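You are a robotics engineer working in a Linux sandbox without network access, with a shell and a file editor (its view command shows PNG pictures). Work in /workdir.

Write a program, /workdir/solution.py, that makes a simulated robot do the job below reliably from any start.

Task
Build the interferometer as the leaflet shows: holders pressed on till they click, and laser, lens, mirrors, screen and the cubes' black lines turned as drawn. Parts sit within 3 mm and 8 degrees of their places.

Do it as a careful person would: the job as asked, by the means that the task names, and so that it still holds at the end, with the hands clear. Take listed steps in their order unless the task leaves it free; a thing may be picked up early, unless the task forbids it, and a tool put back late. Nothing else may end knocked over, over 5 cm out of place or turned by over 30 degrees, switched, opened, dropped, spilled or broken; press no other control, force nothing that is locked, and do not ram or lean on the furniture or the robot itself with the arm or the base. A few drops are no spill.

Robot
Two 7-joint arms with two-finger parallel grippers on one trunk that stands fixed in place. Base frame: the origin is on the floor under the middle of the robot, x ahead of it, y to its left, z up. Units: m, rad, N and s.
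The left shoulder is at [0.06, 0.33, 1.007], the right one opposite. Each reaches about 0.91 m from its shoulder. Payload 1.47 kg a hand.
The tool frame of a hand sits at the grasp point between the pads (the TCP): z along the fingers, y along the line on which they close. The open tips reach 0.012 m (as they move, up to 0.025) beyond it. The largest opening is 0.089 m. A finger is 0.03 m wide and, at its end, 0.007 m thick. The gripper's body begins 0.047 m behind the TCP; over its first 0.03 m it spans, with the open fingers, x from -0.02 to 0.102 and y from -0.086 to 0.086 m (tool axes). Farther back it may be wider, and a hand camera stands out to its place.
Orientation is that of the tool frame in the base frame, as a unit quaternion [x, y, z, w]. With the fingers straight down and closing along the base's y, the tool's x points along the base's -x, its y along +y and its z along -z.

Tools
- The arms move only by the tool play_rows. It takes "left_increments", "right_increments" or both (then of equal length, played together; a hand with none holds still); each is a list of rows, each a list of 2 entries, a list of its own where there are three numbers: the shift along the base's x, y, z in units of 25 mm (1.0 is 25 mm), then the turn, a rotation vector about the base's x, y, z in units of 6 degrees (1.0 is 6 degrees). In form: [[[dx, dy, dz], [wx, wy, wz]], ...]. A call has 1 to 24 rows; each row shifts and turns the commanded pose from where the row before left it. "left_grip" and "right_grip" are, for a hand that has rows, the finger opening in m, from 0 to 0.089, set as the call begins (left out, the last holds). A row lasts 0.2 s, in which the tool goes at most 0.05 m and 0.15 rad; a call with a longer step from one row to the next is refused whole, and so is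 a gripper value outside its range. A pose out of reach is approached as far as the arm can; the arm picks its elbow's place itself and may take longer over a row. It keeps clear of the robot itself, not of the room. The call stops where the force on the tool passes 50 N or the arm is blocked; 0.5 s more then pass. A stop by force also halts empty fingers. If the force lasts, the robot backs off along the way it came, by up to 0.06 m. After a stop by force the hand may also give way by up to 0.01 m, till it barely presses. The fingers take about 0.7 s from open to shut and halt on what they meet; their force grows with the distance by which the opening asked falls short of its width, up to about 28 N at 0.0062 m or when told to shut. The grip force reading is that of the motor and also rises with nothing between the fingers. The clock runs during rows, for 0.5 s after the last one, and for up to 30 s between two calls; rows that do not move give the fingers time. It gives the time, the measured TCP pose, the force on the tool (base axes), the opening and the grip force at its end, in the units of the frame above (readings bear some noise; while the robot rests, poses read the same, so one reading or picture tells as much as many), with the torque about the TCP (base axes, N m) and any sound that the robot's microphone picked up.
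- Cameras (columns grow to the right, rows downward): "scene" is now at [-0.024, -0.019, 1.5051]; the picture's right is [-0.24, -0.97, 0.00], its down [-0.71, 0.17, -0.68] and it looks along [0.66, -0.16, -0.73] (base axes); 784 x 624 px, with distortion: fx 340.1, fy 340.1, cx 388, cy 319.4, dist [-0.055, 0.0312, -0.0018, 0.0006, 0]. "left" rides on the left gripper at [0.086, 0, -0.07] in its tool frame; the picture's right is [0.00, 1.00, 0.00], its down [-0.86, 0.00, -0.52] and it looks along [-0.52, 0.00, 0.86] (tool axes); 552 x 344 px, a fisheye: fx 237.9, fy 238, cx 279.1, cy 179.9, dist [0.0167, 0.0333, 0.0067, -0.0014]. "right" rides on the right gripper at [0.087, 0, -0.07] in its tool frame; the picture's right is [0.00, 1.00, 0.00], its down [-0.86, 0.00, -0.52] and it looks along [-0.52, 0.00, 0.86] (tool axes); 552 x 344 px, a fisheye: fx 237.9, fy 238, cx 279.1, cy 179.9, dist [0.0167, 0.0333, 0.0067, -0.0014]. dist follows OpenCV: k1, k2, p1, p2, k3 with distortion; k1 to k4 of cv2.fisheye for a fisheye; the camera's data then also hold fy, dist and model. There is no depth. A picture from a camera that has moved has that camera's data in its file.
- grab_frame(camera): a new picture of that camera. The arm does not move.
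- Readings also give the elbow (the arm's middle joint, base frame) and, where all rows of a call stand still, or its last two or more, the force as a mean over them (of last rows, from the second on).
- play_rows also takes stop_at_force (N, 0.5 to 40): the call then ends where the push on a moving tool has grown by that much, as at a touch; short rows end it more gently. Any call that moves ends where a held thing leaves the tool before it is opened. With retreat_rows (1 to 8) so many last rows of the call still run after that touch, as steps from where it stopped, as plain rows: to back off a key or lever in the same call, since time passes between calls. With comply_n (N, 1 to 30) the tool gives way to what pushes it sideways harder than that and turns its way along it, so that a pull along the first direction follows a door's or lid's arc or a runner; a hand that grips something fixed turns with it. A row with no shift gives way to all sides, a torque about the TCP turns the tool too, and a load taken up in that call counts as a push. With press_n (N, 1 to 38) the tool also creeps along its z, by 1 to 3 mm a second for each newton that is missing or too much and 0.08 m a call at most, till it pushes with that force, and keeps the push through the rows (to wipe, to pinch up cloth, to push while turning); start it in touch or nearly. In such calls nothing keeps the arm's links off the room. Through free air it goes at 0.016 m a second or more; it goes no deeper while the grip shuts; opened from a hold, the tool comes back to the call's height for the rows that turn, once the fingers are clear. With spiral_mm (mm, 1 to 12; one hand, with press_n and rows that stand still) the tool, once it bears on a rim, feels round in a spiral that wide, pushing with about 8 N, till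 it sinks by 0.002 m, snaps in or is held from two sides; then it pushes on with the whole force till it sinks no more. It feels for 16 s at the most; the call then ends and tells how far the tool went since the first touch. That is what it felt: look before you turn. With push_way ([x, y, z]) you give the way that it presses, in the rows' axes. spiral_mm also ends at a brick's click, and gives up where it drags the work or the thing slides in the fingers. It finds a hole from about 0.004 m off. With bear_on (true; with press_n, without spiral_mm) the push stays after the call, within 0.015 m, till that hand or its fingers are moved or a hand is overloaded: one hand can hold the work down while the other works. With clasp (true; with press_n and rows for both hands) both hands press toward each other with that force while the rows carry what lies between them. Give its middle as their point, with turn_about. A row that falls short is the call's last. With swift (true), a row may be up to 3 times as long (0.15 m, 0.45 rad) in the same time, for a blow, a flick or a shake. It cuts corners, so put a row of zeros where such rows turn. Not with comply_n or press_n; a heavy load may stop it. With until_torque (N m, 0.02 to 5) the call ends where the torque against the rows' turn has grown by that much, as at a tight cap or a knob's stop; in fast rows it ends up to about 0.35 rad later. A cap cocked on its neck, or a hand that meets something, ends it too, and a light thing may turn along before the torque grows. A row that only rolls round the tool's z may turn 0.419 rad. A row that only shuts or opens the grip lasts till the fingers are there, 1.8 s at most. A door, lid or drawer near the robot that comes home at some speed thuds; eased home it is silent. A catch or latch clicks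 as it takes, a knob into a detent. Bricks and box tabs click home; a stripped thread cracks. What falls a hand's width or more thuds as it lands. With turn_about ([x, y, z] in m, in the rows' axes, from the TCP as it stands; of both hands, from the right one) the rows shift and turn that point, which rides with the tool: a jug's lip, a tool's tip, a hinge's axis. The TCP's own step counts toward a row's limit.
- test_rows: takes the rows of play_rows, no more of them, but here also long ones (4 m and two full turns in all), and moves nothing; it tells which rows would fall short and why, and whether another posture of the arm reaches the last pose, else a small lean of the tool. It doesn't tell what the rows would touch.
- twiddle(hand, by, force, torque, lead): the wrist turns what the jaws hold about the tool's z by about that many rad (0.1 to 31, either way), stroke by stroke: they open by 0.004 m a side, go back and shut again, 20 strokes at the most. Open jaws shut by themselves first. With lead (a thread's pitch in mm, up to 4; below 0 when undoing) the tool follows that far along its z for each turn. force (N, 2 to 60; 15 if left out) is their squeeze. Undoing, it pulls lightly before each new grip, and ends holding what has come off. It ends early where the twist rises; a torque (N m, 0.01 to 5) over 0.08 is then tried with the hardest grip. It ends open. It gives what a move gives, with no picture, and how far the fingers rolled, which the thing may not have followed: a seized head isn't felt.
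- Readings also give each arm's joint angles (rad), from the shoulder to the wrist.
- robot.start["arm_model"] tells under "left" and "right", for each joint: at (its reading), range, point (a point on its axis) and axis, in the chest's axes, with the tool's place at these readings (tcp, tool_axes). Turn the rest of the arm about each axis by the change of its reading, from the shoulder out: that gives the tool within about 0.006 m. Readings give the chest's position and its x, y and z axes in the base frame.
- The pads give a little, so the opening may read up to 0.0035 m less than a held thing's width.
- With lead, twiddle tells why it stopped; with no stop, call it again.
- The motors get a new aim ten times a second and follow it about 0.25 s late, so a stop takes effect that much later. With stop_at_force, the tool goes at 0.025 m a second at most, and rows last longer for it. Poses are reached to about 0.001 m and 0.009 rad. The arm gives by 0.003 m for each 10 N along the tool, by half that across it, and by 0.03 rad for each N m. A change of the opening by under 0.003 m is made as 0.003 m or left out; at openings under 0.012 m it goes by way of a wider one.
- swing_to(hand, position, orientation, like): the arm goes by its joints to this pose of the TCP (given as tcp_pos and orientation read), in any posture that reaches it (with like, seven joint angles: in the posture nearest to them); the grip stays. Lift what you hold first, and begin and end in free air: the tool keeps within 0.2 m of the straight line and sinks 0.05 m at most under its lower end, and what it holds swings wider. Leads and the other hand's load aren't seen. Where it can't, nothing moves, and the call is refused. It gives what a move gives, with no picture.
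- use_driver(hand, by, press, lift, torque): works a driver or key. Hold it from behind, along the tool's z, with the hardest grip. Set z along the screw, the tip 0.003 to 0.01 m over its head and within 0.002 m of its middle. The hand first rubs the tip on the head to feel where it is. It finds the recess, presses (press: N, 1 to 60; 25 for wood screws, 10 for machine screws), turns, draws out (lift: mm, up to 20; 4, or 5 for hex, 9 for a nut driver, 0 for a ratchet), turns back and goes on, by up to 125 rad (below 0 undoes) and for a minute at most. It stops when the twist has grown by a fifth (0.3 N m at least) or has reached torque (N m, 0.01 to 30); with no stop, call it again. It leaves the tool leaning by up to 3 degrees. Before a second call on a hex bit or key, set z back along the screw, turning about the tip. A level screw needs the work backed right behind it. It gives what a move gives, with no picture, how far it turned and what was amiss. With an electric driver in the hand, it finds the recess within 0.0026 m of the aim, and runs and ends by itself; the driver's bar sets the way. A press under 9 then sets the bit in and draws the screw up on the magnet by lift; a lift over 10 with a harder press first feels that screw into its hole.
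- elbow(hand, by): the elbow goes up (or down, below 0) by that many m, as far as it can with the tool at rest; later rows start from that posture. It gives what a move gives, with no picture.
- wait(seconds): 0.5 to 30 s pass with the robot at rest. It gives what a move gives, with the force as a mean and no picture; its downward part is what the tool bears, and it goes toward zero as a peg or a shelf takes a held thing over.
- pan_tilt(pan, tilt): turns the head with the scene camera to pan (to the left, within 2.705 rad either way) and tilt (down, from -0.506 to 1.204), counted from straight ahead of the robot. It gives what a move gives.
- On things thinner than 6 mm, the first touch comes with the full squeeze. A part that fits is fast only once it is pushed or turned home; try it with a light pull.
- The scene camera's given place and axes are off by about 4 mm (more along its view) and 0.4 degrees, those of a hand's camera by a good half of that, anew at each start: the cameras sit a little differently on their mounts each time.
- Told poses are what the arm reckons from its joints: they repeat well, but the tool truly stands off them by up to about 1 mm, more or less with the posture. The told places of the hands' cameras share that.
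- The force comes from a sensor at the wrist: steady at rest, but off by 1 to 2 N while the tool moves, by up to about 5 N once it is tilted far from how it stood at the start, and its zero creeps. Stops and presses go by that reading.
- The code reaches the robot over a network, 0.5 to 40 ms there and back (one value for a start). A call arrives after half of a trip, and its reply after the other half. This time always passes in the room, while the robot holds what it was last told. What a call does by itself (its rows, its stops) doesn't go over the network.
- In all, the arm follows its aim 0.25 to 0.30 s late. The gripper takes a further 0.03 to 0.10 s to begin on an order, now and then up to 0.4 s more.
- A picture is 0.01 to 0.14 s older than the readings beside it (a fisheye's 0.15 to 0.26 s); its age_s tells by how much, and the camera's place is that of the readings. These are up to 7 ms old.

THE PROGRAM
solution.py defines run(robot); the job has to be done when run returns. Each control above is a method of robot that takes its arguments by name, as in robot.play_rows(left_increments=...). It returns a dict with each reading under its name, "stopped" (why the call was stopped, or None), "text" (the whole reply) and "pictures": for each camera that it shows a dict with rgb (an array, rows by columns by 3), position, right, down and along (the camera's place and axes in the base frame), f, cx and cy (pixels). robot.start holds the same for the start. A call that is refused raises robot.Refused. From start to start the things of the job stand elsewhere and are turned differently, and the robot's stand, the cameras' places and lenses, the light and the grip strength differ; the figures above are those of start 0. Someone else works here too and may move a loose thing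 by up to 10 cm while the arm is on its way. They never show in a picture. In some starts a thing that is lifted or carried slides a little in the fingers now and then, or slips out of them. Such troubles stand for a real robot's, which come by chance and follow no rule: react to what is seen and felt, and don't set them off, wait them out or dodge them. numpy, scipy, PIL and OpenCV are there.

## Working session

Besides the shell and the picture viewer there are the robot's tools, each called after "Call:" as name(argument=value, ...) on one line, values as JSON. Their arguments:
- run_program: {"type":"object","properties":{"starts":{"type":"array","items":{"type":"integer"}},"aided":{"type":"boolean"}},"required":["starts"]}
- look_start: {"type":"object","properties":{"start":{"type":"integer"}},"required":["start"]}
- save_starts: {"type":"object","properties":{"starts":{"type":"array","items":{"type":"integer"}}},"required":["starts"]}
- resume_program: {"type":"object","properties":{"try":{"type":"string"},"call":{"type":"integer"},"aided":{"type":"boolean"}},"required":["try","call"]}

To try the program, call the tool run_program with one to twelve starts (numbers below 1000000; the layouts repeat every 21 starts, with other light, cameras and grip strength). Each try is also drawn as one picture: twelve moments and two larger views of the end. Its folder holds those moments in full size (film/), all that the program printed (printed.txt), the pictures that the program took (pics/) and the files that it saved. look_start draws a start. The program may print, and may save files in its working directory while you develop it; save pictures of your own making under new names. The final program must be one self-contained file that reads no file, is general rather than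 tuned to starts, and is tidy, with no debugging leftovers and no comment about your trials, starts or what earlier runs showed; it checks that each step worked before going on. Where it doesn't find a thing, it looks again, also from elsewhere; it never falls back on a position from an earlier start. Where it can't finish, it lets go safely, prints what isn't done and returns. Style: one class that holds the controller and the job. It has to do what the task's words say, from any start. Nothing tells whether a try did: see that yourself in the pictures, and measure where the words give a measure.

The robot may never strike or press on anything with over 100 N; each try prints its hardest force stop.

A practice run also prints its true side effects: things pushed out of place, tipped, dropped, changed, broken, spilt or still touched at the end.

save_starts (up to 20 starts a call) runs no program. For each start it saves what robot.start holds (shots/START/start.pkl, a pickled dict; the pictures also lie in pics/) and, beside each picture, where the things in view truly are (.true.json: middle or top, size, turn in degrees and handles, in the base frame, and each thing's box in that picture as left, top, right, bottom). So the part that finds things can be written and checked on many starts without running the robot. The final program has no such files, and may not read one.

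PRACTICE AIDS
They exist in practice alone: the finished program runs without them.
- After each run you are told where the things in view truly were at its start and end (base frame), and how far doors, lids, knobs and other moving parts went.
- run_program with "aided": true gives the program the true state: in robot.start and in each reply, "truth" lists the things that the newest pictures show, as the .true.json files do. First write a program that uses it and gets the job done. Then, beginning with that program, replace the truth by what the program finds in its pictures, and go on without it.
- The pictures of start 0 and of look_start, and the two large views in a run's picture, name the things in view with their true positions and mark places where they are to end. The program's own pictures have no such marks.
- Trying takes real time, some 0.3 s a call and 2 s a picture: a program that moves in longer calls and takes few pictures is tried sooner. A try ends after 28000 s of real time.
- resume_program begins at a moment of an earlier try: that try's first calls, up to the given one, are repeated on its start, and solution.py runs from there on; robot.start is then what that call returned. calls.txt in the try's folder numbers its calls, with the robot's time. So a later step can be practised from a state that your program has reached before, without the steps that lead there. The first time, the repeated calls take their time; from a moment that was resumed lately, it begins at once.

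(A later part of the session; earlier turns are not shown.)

Call:
run_program(starts=[21,22,23,24,25,26,27,28,29,30,31,32], aided=true)

```text
start 21: the program ran to its end; ended at 24 s after 14 calls; force stops 0; side effects: none; picture: runs/007_start21/film.png
truly, at the start (base frame, m): breadboard middle [0.693, -0.217, 0.752], turned -93.0 degrees; laser cradle middle [0.728, 0.07, 0.773], turned -92.0 degrees; lens post middle [0.725, -0.02, 0.785], turned -92.0 degrees; cube table middle [0.581, -0.016, 0.773], turned -92.0 degrees; kinematic mount middle [0.663, -0.019, 0.783], turned -92.0 degrees; kinematic mount middle [0.666, 0.071, 0.783], turned -92.0 degrees; cube table middle [0.797, -0.023, 0.773], turned -92.0 degrees; screen clip middle [0.584, 0.074, 0.775], turned -92.0 degrees; laser module middle [0.534, -0.364, 0.752], turned -71.0 degrees; beam splitter cube middle [0.548, -0.116, 0.752], turned -84.0 degrees; mirror slide middle [0.579, -0.583, 0.763], turned -92.0 degrees; beam splitter cube middle [0.542, -0.288, 0.752], turned -84.0 degrees; mirror slide middle [0.644, -0.585, 0.763], turned -92.0 degrees; viewing screen middle [0.709, -0.587, 0.77], turned -92.0 degrees; click-on post holder middle [0.547, -0.431, 0.761], turned -79.0 degrees; click-on post holder middle [0.605, -0.407, 0.761], turned -75.0 degrees
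truly, at the end (base frame, m): breadboard middle [0.693, -0.217, 0.752], turned -93.0 degrees; laser cradle middle [0.728, 0.07, 0.773], turned -92.0 degrees; lens post middle [0.725, -0.02, 0.785], turned -92.0 degrees; cube table middle [0.581, -0.016, 0.773], turned -92.0 degrees; kinematic mount middle [0.663, -0.019, 0.783], turned -92.0 degrees; kinematic mount middle [0.666, 0.071, 0.783], turned -92.0 degrees; cube table middle [0.797, -0.023, 0.773], turned -92.0 degrees; screen clip middle [0.584, 0.074, 0.775], turned -92.0 degrees; laser module middle [0.534, -0.364, 0.752], turned -71.0 degrees; beam splitter cube middle [0.548, -0.116, 0.752], turned -84.0 degrees; mirror slide middle [0.579, -0.583, 0.763], turned -92.0 degrees; beam splitter cube middle [0.542, -0.288, 0.752], turned -84.0 degrees; mirror slide middle [0.644, -0.585, 0.763], turned -92.0 degrees; viewing screen middle [0.709, -0.587, 0.77], turned -92.0 degrees; click-on post holder middle [0.547, -0.431, 0.761], turned -79.0 degrees; click-on post holder middle [0.605, -0.407, 0.761], turned -75.0 degrees
left -> [0.36 0.42 1.1 ] err mm [-1.1  0.3 -0.1] deg [-0.23  0.   -0.23] F [-0.1, -0.2, 0.1] w 0.0887 None q [0.524, -0.688, -0.539, 2.15, -0.33, 1.604, -3.067] pics []
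[-0.2 -0.7 -0.7] [0.29, 0.571, 0.394, 1.405, -0.339, 0.88, 0.768]
[-0.3 -0.4  0.8] [-0.353, 0.555, 0.703, 1.557, -0.374, 1.166, -1.269]
[-0.8 -0.5 -0.7] [-0.108, 0.485, 0.379, 1.564, -0.188, 1.133, 0.361]
[ 0.9 -0.6  0.3] [0.099, 0.466, 0.119, 1.555, -0.059, 1.129, 2.033]
[-0.8 -0.  -0.5] [-0.407, 0.147, 0.141, 1.939, 0.054, 0.801, -0.251]

start 22: the program ran to its end; ended at 25 s after 14 calls; force stops 0; side effects: none; picture: runs/007_start22/film.png
truly, at the start (base frame, m): breadboard middle [0.734, -0.159, 0.752], turned -93.0 degrees; laser cradle middle [0.707, 0.138, 0.773], turned -84.0 degrees; lens post middle [0.717, 0.048, 0.785], turned -84.0 degrees; cube table middle [0.573, 0.033, 0.773], turned -84.0 degrees; kinematic mount middle [0.655, 0.042, 0.783], turned -84.0 degrees; kinematic mount middle [0.646, 0.131, 0.783], turned -84.0 degrees; cube table middle [0.788, 0.055, 0.773], turned -84.0 degrees; screen clip middle [0.564, 0.123, 0.775], turned -84.0 degrees; laser module middle [0.569, -0.284, 0.752], turned -95.0 degrees; beam splitter cube middle [0.551, -0.099, 0.752], turned -56.0 degrees; mirror slide middle [0.646, -0.529, 0.763], turned -84.0 degrees; beam splitter cube middle [0.569, -0.211, 0.752], turned -94.0 degrees; mirror slide middle [0.711, -0.522, 0.763], turned -84.0 degrees; viewing screen middle [0.776, -0.516, 0.77], turned -84.0 degrees; click-on post holder middle [0.628, -0.373, 0.761], turned -111.0 degrees; click-on post holder middle [0.688, -0.363, 0.761], turned -84.0 degrees
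truly, at the end (base frame, m): breadboard middle [0.734, -0.159, 0.752], turned -93.0 degrees; laser cradle middle [0.707, 0.138, 0.773], turned -84.0 degrees; lens post middle [0.717, 0.048, 0.785], turned -84.0 degrees; cube table middle [0.573, 0.033, 0.773], turned -84.0 degrees; kinematic mount middle [0.655, 0.042, 0.783], turned -84.0 degrees; kinematic mount middle [0.646, 0.131, 0.783], turned -84.0 degrees; cube table middle [0.788, 0.055, 0.773], turned -84.0 degrees; screen clip middle [0.564, 0.123, 0.775], turned -84.0 degrees; laser module middle [0.569, -0.284, 0.752], turned -95.0 degrees; beam splitter cube middle [0.551, -0.099, 0.752], turned -56.0 degrees; mirror slide middle [0.646, -0.529, 0.763], turned -84.0 degrees; beam splitter cube middle [0.569, -0.211, 0.752], turned -94.0 degrees; mirror slide middle [0.711, -0.522, 0.763], turned -84.0 degrees; viewing screen middle [0.776, -0.516, 0.77], turned -84.0 degrees; click-on post holder middle [0.628, -0.373, 0.761], turned -111.0 degrees; click-on post holder middle [0.688, -0.363, 0.761], turned -84.0 degrees
left -> [0.36 0.42 1.1 ] err mm [-0.2  0.2  0. ] deg [-0.34  0.11 -0.11] F [0.1, -0.4, 0.0] w 0.0888 None q [0.693, -0.754, -0.627, 2.136, -0.408, 1.649, -2.971] pics []
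[-1.1  0.5 -0.2] [0.476, 0.89, 0.321, 0.855, -0.361, 1.094, 0.754]
[ 0.  -0.9  0.3] [-0.136, 0.766, 0.656, 1.21, -0.454, 1.312, -1.19]
[0.3 0.2 0.4] [0.03, 0.698, 0.37, 1.227, -0.241, 1.258, 0.445]
[0.5 0.1 0.7] [0.215, 0.67, 0.086, 1.23, -0.052, 1.243, 2.098]
[0.  0.2 0.3] [-0.347, 0.241, 0.216, 1.819, -0.044, 0.822, -0.07]

start 23: the program ran to its end; ended at 23 s after 14 calls; force stops 0; side effects: none; picture: runs/007_start23/film.png
truly, at the start (base frame, m): breadboard middle [0.705, -0.244, 0.752], turned -90.0 degrees; laser cradle middle [0.752, 0.04, 0.773], turned -94.0 degrees; lens post middle [0.746, -0.05, 0.785], turned -94.0 degrees; cube table middle [0.602, -0.04, 0.773], turned -94.0 degrees; kinematic mount middle [0.684, -0.045, 0.783], turned -94.0 degrees; kinematic mount middle [0.691, 0.044, 0.783], turned -94.0 degrees; cube table middle [0.818, -0.055, 0.773], turned -94.0 degrees; screen clip middle [0.609, 0.05, 0.775], turned -94.0 degrees; laser module middle [0.542, -0.328, 0.752], turned -86.0 degrees; beam splitter cube middle [0.551, -0.14, 0.752], turned -93.0 degrees; mirror slide middle [0.577, -0.606, 0.763], turned -94.0 degrees; beam splitter cube middle [0.544, -0.186, 0.752], turned -94.0 degrees; mirror slide middle [0.642, -0.611, 0.763], turned -94.0 degrees; viewing screen middle [0.707, -0.616, 0.77], turned -94.0 degrees; click-on post holder middle [0.574, -0.443, 0.761], turned -84.0 degrees; click-on post holder middle [0.633, -0.439, 0.761], turned -78.0 degrees
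truly, at the end (base frame, m): breadboard middle [0.705, -0.244, 0.752], turned -90.0 degrees; laser cradle middle [0.752, 0.04, 0.773], turned -94.0 degrees; lens post middle [0.746, -0.05, 0.785], turned -94.0 degrees; cube table middle [0.602, -0.04, 0.773], turned -94.0 degrees; kinematic mount middle [0.684, -0.045, 0.783], turned -94.0 degrees; kinematic mount middle [0.691, 0.044, 0.783], turned -94.0 degrees; cube table middle [0.818, -0.055, 0.773], turned -94.0 degrees; screen clip middle [0.609, 0.05, 0.775], turned -94.0 degrees; laser module middle [0.542, -0.328, 0.752], turned -86.0 degrees; beam splitter cube middle [0.551, -0.14, 0.752], turned -93.0 degrees; mirror slide middle [0.577, -0.606, 0.763], turned -94.0 degrees; beam splitter cube middle [0.544, -0.186, 0.752], turned -94.0 degrees; mirror slide middle [0.642, -0.611, 0.763], turned -94.0 degrees; viewing screen middle [0.707, -0.616, 0.77], turned -94.0 degrees; click-on post holder middle [0.574, -0.443, 0.761], turned -84.0 degrees; click-on post holder middle [0.633, -0.439, 0.761], turned -78.0 degrees
left -> [0.36 0.42 1.1 ] err mm [-0.8 -0.3  0.1] deg [ 0.   -0.23  0.  ] F [-0.1, 0.3, 0.0] w 0.089 None q [-0.803, -0.604, 0.351, 2.161, 0.199, 1.553, 2.628] pics []
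[-0.1 -0.4 -0.6] [0.202, 0.508, 0.433, 1.508, -0.323, 0.838, 0.724]
[ 0.7 -0.2  0.3] [-0.374, 0.578, 0.677, 1.517, -0.374, 1.178, -1.377]
[-0.6  0.   0.8] [-0.134, 0.503, 0.354, 1.525, -0.182, 1.145, 0.253]
[-0.9 -1.  -0.8] [0.075, 0.475, 0.084, 1.543, -0.038, 1.119, 1.913]
[-0.4  0.5  0.1] [-0.473, 0.258, 0.173, 1.792, 0.045, 0.843, -0.337]

start 24: the program ran to its end; ended at 25 s after 14 calls; force stops 0; side effects: none; picture: runs/007_start24/film.png
truly, at the start (base frame, m): breadboard middle [0.742, -0.148, 0.752], turned -86.0 degrees; laser cradle middle [0.71, 0.161, 0.773], turned -85.0 degrees; lens post middle [0.718, 0.072, 0.785], turned -85.0 degrees; cube table middle [0.575, 0.059, 0.773], turned -85.0 degrees; kinematic mount middle [0.657, 0.066, 0.783], turned -85.0 degrees; kinematic mount middle [0.649, 0.156, 0.783], turned -85.0 degrees; cube table middle [0.79, 0.078, 0.773], turned -85.0 degrees; screen clip middle [0.567, 0.149, 0.775], turned -85.0 degrees; laser module middle [0.598, -0.237, 0.752], turned -93.0 degrees; beam splitter cube middle [0.583, -0.073, 0.752], turned -120.0 degrees; mirror slide middle [0.641, -0.504, 0.763], turned -85.0 degrees; beam splitter cube middle [0.565, -0.134, 0.752], turned -71.0 degrees; mirror slide middle [0.705, -0.499, 0.763], turned -85.0 degrees; viewing screen middle [0.77, -0.493, 0.77], turned -85.0 degrees; click-on post holder middle [0.564, -0.336, 0.761], turned -63.0 degrees; click-on post holder middle [0.631, -0.359, 0.761], turned -52.0 degrees
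truly, at the end (base frame, m): breadboard middle [0.742, -0.148, 0.752], turned -86.0 degrees; laser cradle middle [0.71, 0.161, 0.773], turned -85.0 degrees; lens post middle [0.718, 0.072, 0.785], turned -85.0 degrees; cube table middle [0.575, 0.059, 0.773], turned -85.0 degrees; kinematic mount middle [0.657, 0.066, 0.783], turned -85.0 degrees; kinematic mount middle [0.649, 0.156, 0.783], turned -85.0 degrees; cube table middle [0.79, 0.078, 0.773], turned -85.0 degrees; screen clip middle [0.567, 0.149, 0.775], turned -85.0 degrees; laser module middle [0.598, -0.237, 0.752], turned -93.0 degrees; beam splitter cube middle [0.583, -0.073, 0.752], turned -120.0 degrees; mirror slide middle [0.641, -0.504, 0.763], turned -85.0 degrees; beam splitter cube middle [0.565, -0.134, 0.752], turned -71.0 degrees; mirror slide middle [0.705, -0.499, 0.763], turned -85.0 degrees; viewing screen middle [0.77, -0.493, 0.77], turned -85.0 degrees; click-on post holder middle [0.564, -0.336, 0.761], turned -63.0 degrees; click-on post holder middle [0.631, -0.359, 0.761], turned -52.0 degrees
left -> [0.36 0.42 1.1 ] err mm [ 0.2  0.2 -1.4] deg [-0.23 -0.11  0.  ] F [0.1, -0.3, 0.0] w 0.0888 None q [0.524, -0.688, -0.539, 2.154, -0.33, 1.599, -3.063] pics []
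[ 0.1  0.  -0.1] [0.452, 0.792, 0.349, 1.03, -0.38, 1.031, 0.812]
[-0.3 -0.4 -0.8] [-0.127, 0.813, 0.686, 1.15, -0.49, 1.335, -1.309]
[-0.2 -0.2  1.1] [0.03, 0.744, 0.401, 1.157, -0.278, 1.292, 0.342]
[-0.3 -0.9  0.1] [0.227, 0.709, 0.073, 1.168, -0.049, 1.267, 1.974]
[ 0.3 -0.1 -1.1] [-0.414, 0.389, 0.319, 1.63, -0.086, 0.88, -0.157]

start 25: the program ran to its end; ended at 24 s after 14 calls; force stops 0; side effects: none; picture: runs/007_start25/film.png
truly, at the start (base frame, m): breadboard middle [0.743, -0.281, 0.752], turned -94.0 degrees; laser cradle middle [0.736, 0.042, 0.773], turned -93.0 degrees; lens post middle [0.73, -0.048, 0.785], turned -93.0 degrees; cube table middle [0.587, -0.04, 0.773], turned -93.0 degrees; kinematic mount middle [0.668, -0.045, 0.783], turned -93.0 degrees; kinematic mount middle [0.674, 0.045, 0.783], turned -93.0 degrees; cube table middle [0.802, -0.053, 0.773], turned -93.0 degrees; screen clip middle [0.592, 0.05, 0.775], turned -93.0 degrees; laser module middle [0.592, -0.377, 0.752], turned -94.0 degrees; beam splitter cube middle [0.593, -0.249, 0.752], turned -118.0 degrees; mirror slide middle [0.568, -0.607, 0.763], turned -93.0 degrees; beam splitter cube middle [0.544, -0.322, 0.752], turned -74.0 degrees; mirror slide middle [0.633, -0.61, 0.763], turned -93.0 degrees; viewing screen middle [0.698, -0.614, 0.77], turned -93.0 degrees; click-on post holder middle [0.543, -0.47, 0.761], turned -99.0 degrees; click-on post holder middle [0.61, -0.462, 0.761], turned -97.0 degrees
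truly, at the end (base frame, m): breadboard middle [0.743, -0.281, 0.752], turned -94.0 degrees; laser cradle middle [0.736, 0.042, 0.773], turned -93.0 degrees; lens post middle [0.73, -0.048, 0.785], turned -93.0 degrees; cube table middle [0.587, -0.04, 0.773], turned -93.0 degrees; kinematic mount middle [0.668, -0.045, 0.783], turned -93.0 degrees; kinematic mount middle [0.674, 0.045, 0.783], turned -93.0 degrees; cube table middle [0.802, -0.053, 0.773], turned -93.0 degrees; screen clip middle [0.592, 0.05, 0.775], turned -93.0 degrees; laser module middle [0.592, -0.377, 0.752], turned -94.0 degrees; beam splitter cube middle [0.593, -0.249, 0.752], turned -118.0 degrees; mirror slide middle [0.568, -0.607, 0.763], turned -93.0 degrees; beam splitter cube middle [0.544, -0.322, 0.752], turned -74.0 degrees; mirror slide middle [0.633, -0.61, 0.763], turned -93.0 degrees; viewing screen middle [0.698, -0.614, 0.77], turned -93.0 degrees; click-on post holder middle [0.543, -0.47, 0.761], turned -99.0 degrees; click-on post holder middle [0.61, -0.462, 0.761], turned -97.0 degrees
left -> [0.36 0.42 1.1 ] err mm [-0.9 -0.1 -0.2] deg [-0.23 -0.11 -0.11] F [0.1, -0.1, 0.3] w 0.0888 None q [0.586, -0.714, -0.572, 2.149, -0.36, 1.618, -3.026] pics []
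[-0.7 -0.4 -1. ] [0.194, 0.634, 0.377, 1.307, -0.288, 0.904, 0.604]
[-0.4 -0.7  0.3] [-0.328, 0.693, 0.611, 1.312, -0.4, 1.255, -1.379]
[0.2 0.3 0.5] [-0.141, 0.635, 0.323, 1.319, -0.197, 1.218, 0.26]
[-0.   0.8  0.5] [0.058, 0.613, 0.037, 1.321, -0.023, 1.208, 1.911]
[ 0.1 -0.1 -0.1] [-0.527, 0.361, 0.204, 1.653, -0.003, 0.881, -0.272]

start 26: the program ran to its end; ended at 24 s after 14 calls; force stops 0; side effects: none; picture: runs/007_start26/film.png
truly, at the start (base frame, m): breadboard middle [0.671, -0.311, 0.752], turned -103.0 degrees; laser cradle middle [0.717, -0.004, 0.773], turned -98.0 degrees; lens post middle [0.705, -0.093, 0.785], turned -98.0 degrees; cube table middle [0.563, -0.074, 0.773], turned -98.0 degrees; kinematic mount middle [0.644, -0.085, 0.783], turned -98.0 degrees; kinematic mount middle [0.656, 0.004, 0.783], turned -98.0 degrees; cube table middle [0.777, -0.103, 0.773], turned -98.0 degrees; screen clip middle [0.575, 0.015, 0.775], turned -98.0 degrees; laser module middle [0.485, -0.361, 0.752], turned -99.0 degrees; beam splitter cube middle [0.516, -0.145, 0.752], turned -106.0 degrees; mirror slide middle [0.503, -0.639, 0.763], turned -98.0 degrees; beam splitter cube middle [0.517, -0.278, 0.752], turned -107.0 degrees; mirror slide middle [0.568, -0.647, 0.763], turned -98.0 degrees; viewing screen middle [0.632, -0.656, 0.77], turned -98.0 degrees; click-on post holder middle [0.515, -0.491, 0.761], turned -116.0 degrees; click-on post holder middle [0.568, -0.509, 0.761], turned -93.0 degrees
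truly, at the end (base frame, m): breadboard middle [0.671, -0.311, 0.752], turned -103.0 degrees; laser cradle middle [0.717, -0.004, 0.773], turned -98.0 degrees; lens post middle [0.705, -0.093, 0.785], turned -98.0 degrees; cube table middle [0.563, -0.074, 0.773], turned -98.0 degrees; kinematic mount middle [0.644, -0.085, 0.783], turned -98.0 degrees; kinematic mount middle [0.656, 0.004, 0.783], turned -98.0 degrees; cube table middle [0.777, -0.103, 0.773], turned -98.0 degrees; screen clip middle [0.575, 0.015, 0.775], turned -98.0 degrees; laser module middle [0.485, -0.361, 0.752], turned -99.0 degrees; beam splitter cube middle [0.516, -0.145, 0.752], turned -106.0 degrees; mirror slide middle [0.503, -0.639, 0.763], turned -98.0 degrees; beam splitter cube middle [0.517, -0.278, 0.752], turned -107.0 degrees; mirror slide middle [0.568, -0.647, 0.763], turned -98.0 degrees; viewing screen middle [0.632, -0.656, 0.77], turned -98.0 degrees; click-on post holder middle [0.515, -0.491, 0.761], turned -116.0 degrees; click-on post holder middle [0.568, -0.509, 0.761], turned -93.0 degrees
left -> [0.36 0.42 1.1 ] err mm [-1.   0.8  0. ] deg [-0.23  0.   -0.11] F [-0.2, -0.1, 0.0] w 0.0888 None q [0.744, -0.784, -0.648, 2.136, -0.438, 1.667, -2.936] pics []
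[-0.6 -0.2  0.3] [0.115, 0.476, 0.4, 1.55, -0.255, 0.806, 0.593]
[ 0.  -0.2 -0.5] [-0.447, 0.407, 0.586, 1.723, -0.251, 1.087, -1.293]
[ 0.1 -0.3 -0.2] [-0.248, 0.372, 0.347, 1.719, -0.138, 1.079, 0.368]
[ 0.5 -0.5 -0.2] [-0.019, 0.354, 0.08, 1.719, -0.028, 1.073, 2.044]
[-0.3  0.2  0.7] [-0.41, 0.03, -0.033, 2.077, 0.086, 0.78, -0.272]

start 27: the program ran to its end; ended at 25 s after 14 calls; force stops 0; side effects: none; picture: runs/007_start27/film.png
truly, at the start (base frame, m): breadboard middle [0.727, -0.193, 0.752], turned -88.0 degrees; laser cradle middle [0.714, 0.111, 0.773], turned -88.0 degrees; lens post middle [0.717, 0.021, 0.785], turned -88.0 degrees; cube table middle [0.573, 0.016, 0.773], turned -88.0 degrees; kinematic mount middle [0.655, 0.019, 0.783], turned -88.0 degrees; kinematic mount middle [0.652, 0.109, 0.783], turned -88.0 degrees; cube table middle [0.789, 0.024, 0.773], turned -88.0 degrees; screen clip middle [0.57, 0.106, 0.775], turned -88.0 degrees; laser module middle [0.538, -0.262, 0.752], turned -108.0 degrees; beam splitter cube middle [0.543, -0.111, 0.752], turned -106.0 degrees; mirror slide middle [0.61, -0.55, 0.763], turned -88.0 degrees; beam splitter cube middle [0.541, -0.18, 0.752], turned -58.0 degrees; mirror slide middle [0.675, -0.548, 0.763], turned -88.0 degrees; viewing screen middle [0.74, -0.545, 0.77], turned -88.0 degrees; click-on post holder middle [0.597, -0.382, 0.761], turned -88.0 degrees; click-on post holder middle [0.657, -0.406, 0.761], turned -93.0 degrees
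truly, at the end (base frame, m): breadboard middle [0.727, -0.193, 0.752], turned -88.0 degrees; laser cradle middle [0.714, 0.111, 0.773], turned -88.0 degrees; lens post middle [0.717, 0.021, 0.785], turned -88.0 degrees; cube table middle [0.573, 0.016, 0.773], turned -88.0 degrees; kinematic mount middle [0.655, 0.019, 0.783], turned -88.0 degrees; kinematic mount middle [0.652, 0.109, 0.783], turned -88.0 degrees; cube table middle [0.789, 0.024, 0.773], turned -88.0 degrees; screen clip middle [0.57, 0.106, 0.775], turned -88.0 degrees; laser module middle [0.538, -0.262, 0.752], turned -108.0 degrees; beam splitter cube middle [0.543, -0.111, 0.752], turned -106.0 degrees; mirror slide middle [0.61, -0.55, 0.763], turned -88.0 degrees; beam splitter cube middle [0.541, -0.18, 0.752], turned -58.0 degrees; mirror slide middle [0.675, -0.548, 0.763], turned -88.0 degrees; viewing screen middle [0.74, -0.545, 0.77], turned -88.0 degrees; click-on post holder middle [0.597, -0.382, 0.761], turned -88.0 degrees; click-on post holder middle [0.657, -0.406, 0.761], turned -93.0 degrees
left -> [0.36 0.42 1.1 ] err mm [-0.3 -0.8  0.1] deg [-0.23  0.   -0.11] F [0.1, -0.2, -0.5] w 0.0887 None q [0.529, -0.688, -0.539, 2.149, -0.33, 1.604, -3.06] pics []
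[-0.6 -0.9 -0.1] [0.311, 0.653, 0.421, 1.281, -0.387, 0.932, 0.801]
[-0.3 -0.5  0.2] [-0.262, 0.703, 0.705, 1.339, -0.454, 1.257, -1.321]
[-0.2 -0.1  0.3] [-0.047, 0.625, 0.372, 1.344, -0.225, 1.213, 0.305]
[-0.1 -0.2  0.4] [0.154, 0.599, 0.086, 1.346, -0.045, 1.199, 1.951]
[ 0.4 -0.  -0.5] [-0.476, 0.326, 0.29, 1.712, -0.035, 0.855, -0.229]

start 28: the program ran to its end; ended at 25 s after 14 calls; force stops 0; side effects: none; picture: runs/007_start28/film.png
truly, at the start (base frame, m): breadboard middle [0.746, -0.167, 0.752], turned -96.0 degrees; laser cradle middle [0.708, 0.13, 0.773], turned -85.0 degrees; lens post middle [0.716, 0.04, 0.785], turned -85.0 degrees; cube table middle [0.573, 0.026, 0.773], turned -85.0 degrees; kinematic mount middle [0.655, 0.034, 0.783], turned -85.0 degrees; kinematic mount middle [0.646, 0.124, 0.783], turned -85.0 degrees; cube table middle [0.788, 0.047, 0.773], turned -85.0 degrees; screen clip middle [0.565, 0.116, 0.775], turned -85.0 degrees; laser module middle [0.564, -0.291, 0.752], turned -84.0 degrees; beam splitter cube middle [0.558, -0.078, 0.752], turned -65.0 degrees; mirror slide middle [0.641, -0.537, 0.763], turned -85.0 degrees; beam splitter cube middle [0.568, -0.183, 0.752], turned -84.0 degrees; mirror slide middle [0.706, -0.531, 0.763], turned -85.0 degrees; viewing screen middle [0.77, -0.524, 0.77], turned -85.0 degrees; click-on post holder middle [0.57, -0.381, 0.761], turned -103.0 degrees; click-on post holder middle [0.64, -0.396, 0.761], turned -63.0 degrees
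truly, at the end (base frame, m): breadboard middle [0.746, -0.167, 0.752], turned -96.0 degrees; laser cradle middle [0.708, 0.13, 0.773], turned -85.0 degrees; lens post middle [0.716, 0.04, 0.785], turned -85.0 degrees; cube table middle [0.573, 0.026, 0.773], turned -85.0 degrees; kinematic mount middle [0.655, 0.034, 0.783], turned -85.0 degrees; kinematic mount middle [0.646, 0.124, 0.783], turned -85.0 degrees; cube table middle [0.788, 0.047, 0.773], turned -85.0 degrees; screen clip middle [0.565, 0.116, 0.775], turned -85.0 degrees; laser module middle [0.564, -0.291, 0.752], turned -84.0 degrees; beam splitter cube middle [0.558, -0.078, 0.752], turned -65.0 degrees; mirror slide middle [0.641, -0.537, 0.763], turned -85.0 degrees; beam splitter cube middle [0.568, -0.183, 0.752], turned -84.0 degrees; mirror slide middle [0.706, -0.531, 0.763], turned -85.0 degrees; viewing screen middle [0.77, -0.524, 0.77], turned -85.0 degrees; click-on post holder middle [0.57, -0.381, 0.761], turned -103.0 degrees; click-on post holder middle [0.64, -0.396, 0.761], turned -63.0 degrees
left -> [0.36 0.42 1.1 ] err mm [-0.2  0.  -0.5] deg [ 0.    0.   -0.23] F [-0.6, 0.3, 0.3] w 0.0889 None q [0.527, -0.688, -0.539, 2.15, -0.332, 1.602, -3.061] pics []
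[ 0.3  0.5 -0.5] [0.51, 1.07, 0.309, 0.531, -0.354, 1.215, 0.681]
[ 0.  -0.7  0.6] [-0.117, 0.803, 0.637, 1.14, -0.452, 1.332, -1.169]
[0.1 1.  1.3] [0.047, 0.747, 0.353, 1.138, -0.243, 1.299, 0.48]
[-0.4 -0.9 -0.1] [0.237, 0.714, 0.028, 1.157, -0.01, 1.271, 2.11]
[ 0.2 -0.   0.4] [-0.339, 0.239, 0.206, 1.82, -0.058, 0.826, 0.0]

start 29: the program ran to its end; ended at 24 s after 14 calls; force stops 0; side effects: none; picture: runs/007_start29/film.png
truly, at the start (base frame, m): breadboard middle [0.741, -0.235, 0.752], turned -86.0 degrees; laser cradle middle [0.719, 0.075, 0.773], turned -89.0 degrees; lens post middle [0.72, -0.015, 0.785], turned -89.0 degrees; cube table middle [0.576, -0.017, 0.773], turned -89.0 degrees; kinematic mount middle [0.658, -0.016, 0.783], turned -89.0 degrees; kinematic mount middle [0.657, 0.074, 0.783], turned -89.0 degrees; cube table middle [0.792, -0.014, 0.773], turned -89.0 degrees; screen clip middle [0.575, 0.073, 0.775], turned -89.0 degrees; laser module middle [0.549, -0.317, 0.752], turned -69.0 degrees; beam splitter cube middle [0.557, -0.102, 0.752], turned -109.0 degrees; mirror slide middle [0.599, -0.584, 0.763], turned -89.0 degrees; beam splitter cube middle [0.572, -0.248, 0.752], turned -80.0 degrees; mirror slide middle [0.664, -0.583, 0.763], turned -89.0 degrees; viewing screen middle [0.729, -0.582, 0.77], turned -89.0 degrees; click-on post holder middle [0.562, -0.441, 0.761], turned -118.0 degrees; click-on post holder middle [0.633, -0.429, 0.761], turned -103.0 degrees
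truly, at the end (base frame, m): breadboard middle [0.741, -0.235, 0.752], turned -86.0 degrees; laser cradle middle [0.719, 0.075, 0.773], turned -89.0 degrees; lens post middle [0.72, -0.015, 0.785], turned -89.0 degrees; cube table middle [0.576, -0.017, 0.773], turned -89.0 degrees; kinematic mount middle [0.658, -0.016, 0.783], turned -89.0 degrees; kinematic mount middle [0.657, 0.074, 0.783], turned -89.0 degrees; cube table middle [0.792, -0.014, 0.773], turned -89.0 degrees; screen clip middle [0.575, 0.073, 0.775], turned -89.0 degrees; laser module middle [0.549, -0.317, 0.752], turned -69.0 degrees; beam splitter cube middle [0.557, -0.102, 0.752], turned -109.0 degrees; mirror slide middle [0.599, -0.584, 0.763], turned -89.0 degrees; beam splitter cube middle [0.572, -0.248, 0.752], turned -80.0 degrees; mirror slide middle [0.664, -0.583, 0.763], turned -89.0 degrees; viewing screen middle [0.729, -0.582, 0.77], turned -89.0 degrees; click-on post holder middle [0.562, -0.441, 0.761], turned -118.0 degrees; click-on post holder middle [0.633, -0.429, 0.761], turned -103.0 degrees
left -> [0.36 0.42 1.1 ] err mm [-1.1  0.1 -0.4] deg [-0.23 -0.11  0.  ] F [-0.2, 0.3, -0.1] w 0.0887 None q [0.569, -0.707, -0.562, 2.15, -0.351, 1.613, -3.037] pics []
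[-0.  -0.6  0. ] [0.244, 0.572, 0.393, 1.401, -0.316, 0.876, 0.702]
[ 0.1  0.4 -0.6] [-0.302, 0.73, 0.681, 1.288, -0.447, 1.278, -1.435]
[-0.2 -0.  -0.2] [-0.093, 0.654, 0.349, 1.293, -0.222, 1.237, 0.192]
[-0.   0.3 -0.5] [0.099, 0.625, 0.063, 1.307, -0.035, 1.211, 1.84]
[ 0.6 -0.4  0.7] [-0.538, 0.452, 0.312, 1.532, -0.065, 0.922, -0.311]

start 30: the program ran to its end; ended at 24 s after 14 calls; force stops 0; side effects: none; picture: runs/007_start30/film.png
truly, at the start (base frame, m): breadboard middle [0.636, -0.323, 0.752], turned -104.0 degrees; laser cradle middle [0.72, -0.034, 0.773], turned -101.0 degrees; lens post middle [0.703, -0.122, 0.785], turned -101.0 degrees; cube table middle [0.561, -0.095, 0.773], turned -101.0 degrees; kinematic mount middle [0.642, -0.111, 0.783], turned -101.0 degrees; kinematic mount middle [0.659, -0.022, 0.783], turned -101.0 degrees; cube table middle [0.773, -0.136, 0.773], turned -101.0 degrees; screen clip middle [0.578, -0.007, 0.775], turned -101.0 degrees; laser module middle [0.443, -0.37, 0.752], turned -100.0 degrees; beam splitter cube middle [0.488, -0.241, 0.752], turned -91.0 degrees; mirror slide middle [0.469, -0.655, 0.763], turned -101.0 degrees; beam splitter cube middle [0.468, -0.303, 0.752], turned -105.0 degrees; mirror slide middle [0.533, -0.667, 0.763], turned -101.0 degrees; viewing screen middle [0.597, -0.679, 0.77], turned -101.0 degrees; click-on post holder middle [0.473, -0.503, 0.761], turned -106.0 degrees; click-on post holder middle [0.54, -0.509, 0.761], turned -70.0 degrees
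truly, at the end (base frame, m): breadboard middle [0.636, -0.323, 0.752], turned -104.0 degrees; laser cradle middle [0.72, -0.034, 0.773], turned -101.0 degrees; lens post middle [0.703, -0.122, 0.785], turned -101.0 degrees; cube table middle [0.561, -0.095, 0.773], turned -101.0 degrees; kinematic mount middle [0.642, -0.111, 0.783], turned -101.0 degrees; kinematic mount middle [0.659, -0.022, 0.783], turned -101.0 degrees; cube table middle [0.773, -0.136, 0.773], turned -101.0 degrees; screen clip middle [0.578, -0.007, 0.775], turned -101.0 degrees; laser module middle [0.443, -0.37, 0.752], turned -100.0 degrees; beam splitter cube middle [0.488, -0.241, 0.752], turned -91.0 degrees; mirror slide middle [0.469, -0.655, 0.763], turned -101.0 degrees; beam splitter cube middle [0.468, -0.303, 0.752], turned -105.0 degrees; mirror slide middle [0.533, -0.667, 0.763], turned -101.0 degrees; viewing screen middle [0.597, -0.679, 0.77], turned -101.0 degrees; click-on post holder middle [0.473, -0.503, 0.761], turned -106.0 degrees; click-on post holder middle [0.54, -0.509, 0.761], turned -70.0 degrees
left -> [0.36 0.42 1.1 ] err mm [ 0.8 -0.9  0.4] deg [ 0.    0.   -0.11] F [-0.1, -0.1, -0.2] w 0.0888 None q [0.738, -0.771, -0.642, 2.133, -0.433, 1.662, -2.939] pics []
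[ 0.2 -0.2 -0.4] [0.091, 0.368, 0.403, 1.703, -0.209, 0.761, 0.574]
[-1.1  0.4  0.4] [-0.433, 0.262, 0.511, 1.89, -0.147, 1.026, -1.363]
[1.1 0.5 0. ] [-0.276, 0.253, 0.342, 1.88, -0.098, 1.028, 0.351]
[-0.6 -0.1  0.2] [-0.089, 0.234, 0.134, 1.89, -0.037, 1.019, 2.047]
[-0.5  0.8 -0.4] [-0.368, -0.072, -0.126, 2.196, 0.082, 0.763, -0.295]

start 31: the program ran to its end; ended at 24 s after 14 calls; force stops 0; side effects: none; picture: runs/007_start31/film.png
truly, at the start (base frame, m): breadboard middle [0.694, -0.273, 0.752], turned -96.0 degrees; laser cradle middle [0.733, 0.032, 0.773], turned -94.0 degrees; lens post middle [0.726, -0.057, 0.785], turned -94.0 degrees; cube table middle [0.582, -0.046, 0.773], turned -94.0 degrees; kinematic mount middle [0.664, -0.053, 0.783], turned -94.0 degrees; kinematic mount middle [0.671, 0.037, 0.783], turned -94.0 degrees; cube table middle [0.798, -0.063, 0.773], turned -94.0 degrees; screen clip middle [0.589, 0.043, 0.775], turned -94.0 degrees; laser module middle [0.507, -0.359, 0.752], turned -75.0 degrees; beam splitter cube middle [0.529, -0.179, 0.752], turned -90.0 degrees; mirror slide middle [0.554, -0.613, 0.763], turned -94.0 degrees; beam splitter cube middle [0.536, -0.261, 0.752], turned -84.0 degrees; mirror slide middle [0.619, -0.618, 0.763], turned -94.0 degrees; viewing screen middle [0.684, -0.623, 0.77], turned -94.0 degrees; click-on post holder middle [0.542, -0.48, 0.761], turned -89.0 degrees; click-on post holder middle [0.6, -0.457, 0.761], turned -99.0 degrees
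truly, at the end (base frame, m): breadboard middle [0.694, -0.273, 0.752], turned -96.0 degrees; laser cradle middle [0.733, 0.032, 0.773], turned -94.0 degrees; lens post middle [0.726, -0.057, 0.785], turned -94.0 degrees; cube table middle [0.582, -0.046, 0.773], turned -94.0 degrees; kinematic mount middle [0.664, -0.053, 0.783], turned -94.0 degrees; kinematic mount middle [0.671, 0.037, 0.783], turned -94.0 degrees; cube table middle [0.798, -0.063, 0.773], turned -94.0 degrees; screen clip middle [0.589, 0.043, 0.775], turned -94.0 degrees; laser module middle [0.507, -0.359, 0.752], turned -75.0 degrees; beam splitter cube middle [0.529, -0.179, 0.752], turned -90.0 degrees; mirror slide middle [0.554, -0.613, 0.763], turned -94.0 degrees; beam splitter cube middle [0.536, -0.261, 0.752], turned -84.0 degrees; mirror slide middle [0.619, -0.618, 0.763], turned -94.0 degrees; viewing screen middle [0.684, -0.623, 0.77], turned -94.0 degrees; click-on post holder middle [0.542, -0.48, 0.761], turned -89.0 degrees; click-on post holder middle [0.6, -0.457, 0.761], turned -99.0 degrees
left -> [0.36 0.42 1.1 ] err mm [ 0.   0.2 -1. ] deg [-0.11 -0.11 -0.11] F [0.0, 0.3, -0.2] w 0.0888 None q [0.525, -0.688, -0.541, 2.152, -0.33, 1.6, -3.063] pics []
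[ 0.1 -0.6 -0.1] [0.187, 0.508, 0.394, 1.504, -0.284, 0.826, 0.658]
[ 0.1 -0.4 -0.2] [-0.415, 0.518, 0.654, 1.592, -0.339, 1.147, -1.321]
[ 0.4 -0.  -0.9] [-0.169, 0.459, 0.339, 1.595, -0.162, 1.119, 0.312]
[ 0.3 -0.2  0.3] [0.037, 0.44, 0.084, 1.593, -0.037, 1.117, 1.979]
[ 0.7  0.2 -0.3] [-0.461, 0.166, 0.099, 1.909, 0.068, 0.819, -0.3]

start 32: the program ran to its end; ended at 24 s after 14 calls; force stops 0; side effects: none; picture: runs/007_start32/film.png
truly, at the start (base frame, m): breadboard middle [0.677, -0.326, 0.752], turned -101.0 degrees; laser cradle middle [0.725, -0.022, 0.773], turned -97.0 degrees; lens post middle [0.714, -0.111, 0.785], turned -97.0 degrees; cube table middle [0.571, -0.094, 0.773], turned -97.0 degrees; kinematic mount middle [0.653, -0.104, 0.783], turned -97.0 degrees; kinematic mount middle [0.664, -0.014, 0.783], turned -97.0 degrees; cube table middle [0.786, -0.12, 0.773], turned -97.0 degrees; screen clip middle [0.582, -0.004, 0.775], turned -97.0 degrees; laser module middle [0.512, -0.349, 0.752], turned -94.0 degrees; beam splitter cube middle [0.53, -0.221, 0.752], turned -69.0 degrees; mirror slide middle [0.518, -0.658, 0.763], turned -97.0 degrees; beam splitter cube middle [0.496, -0.266, 0.752], turned -104.0 degrees; mirror slide middle [0.582, -0.666, 0.763], turned -97.0 degrees; viewing screen middle [0.647, -0.674, 0.77], turned -97.0 degrees; click-on post holder middle [0.494, -0.519, 0.761], turned -77.0 degrees; click-on post holder middle [0.599, -0.515, 0.761], turned -97.0 degrees
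truly, at the end (base frame, m): breadboard middle [0.677, -0.326, 0.752], turned -101.0 degrees; laser cradle middle [0.725, -0.022, 0.773], turned -97.0 degrees; lens post middle [0.714, -0.111, 0.785], turned -97.0 degrees; cube table middle [0.571, -0.094, 0.773], turned -97.0 degrees; kinematic mount middle [0.653, -0.104, 0.783], turned -97.0 degrees; kinematic mount middle [0.664, -0.014, 0.783], turned -97.0 degrees; cube table middle [0.786, -0.12, 0.773], turned -97.0 degrees; screen clip middle [0.582, -0.004, 0.775], turned -97.0 degrees; laser module middle [0.512, -0.349, 0.752], turned -94.0 degrees; beam splitter cube middle [0.53, -0.221, 0.752], turned -69.0 degrees; mirror slide middle [0.518, -0.658, 0.763], turned -97.0 degrees; beam splitter cube middle [0.496, -0.266, 0.752], turned -104.0 degrees; mirror slide middle [0.582, -0.666, 0.763], turned -97.0 degrees; viewing screen middle [0.647, -0.674, 0.77], turned -97.0 degrees; click-on post holder middle [0.494, -0.519, 0.761], turned -77.0 degrees; click-on post holder middle [0.599, -0.515, 0.761], turned -97.0 degrees
left -> [0.36 0.42 1.1 ] err mm [ 0.  -0.5 -0.9] deg [-0.23  0.    0.  ] F [0.2, -0.4, -0.1] w 0.0888 None q [0.524, -0.686, -0.538, 2.152, -0.328, 1.6, -3.063] pics []
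[-0.2 -0.7 -0.1] [0.087, 0.447, 0.4, 1.593, -0.236, 0.794, 0.56]
[-0.1 -0.2 -0.3] [-0.463, 0.421, 0.574, 1.7, -0.251, 1.093, -1.368]
[ 0.4 -0.1 -0.5] [-0.258, 0.384, 0.328, 1.702, -0.136, 1.077, 0.3]
[-0.1 -0.5 -0.1] [-0.028, 0.363, 0.058, 1.707, -0.021, 1.068, 1.979]
[1.  0.3 0.7] [-0.466, 0.103, 0.002, 1.986, 0.089, 0.801, -0.33]
```

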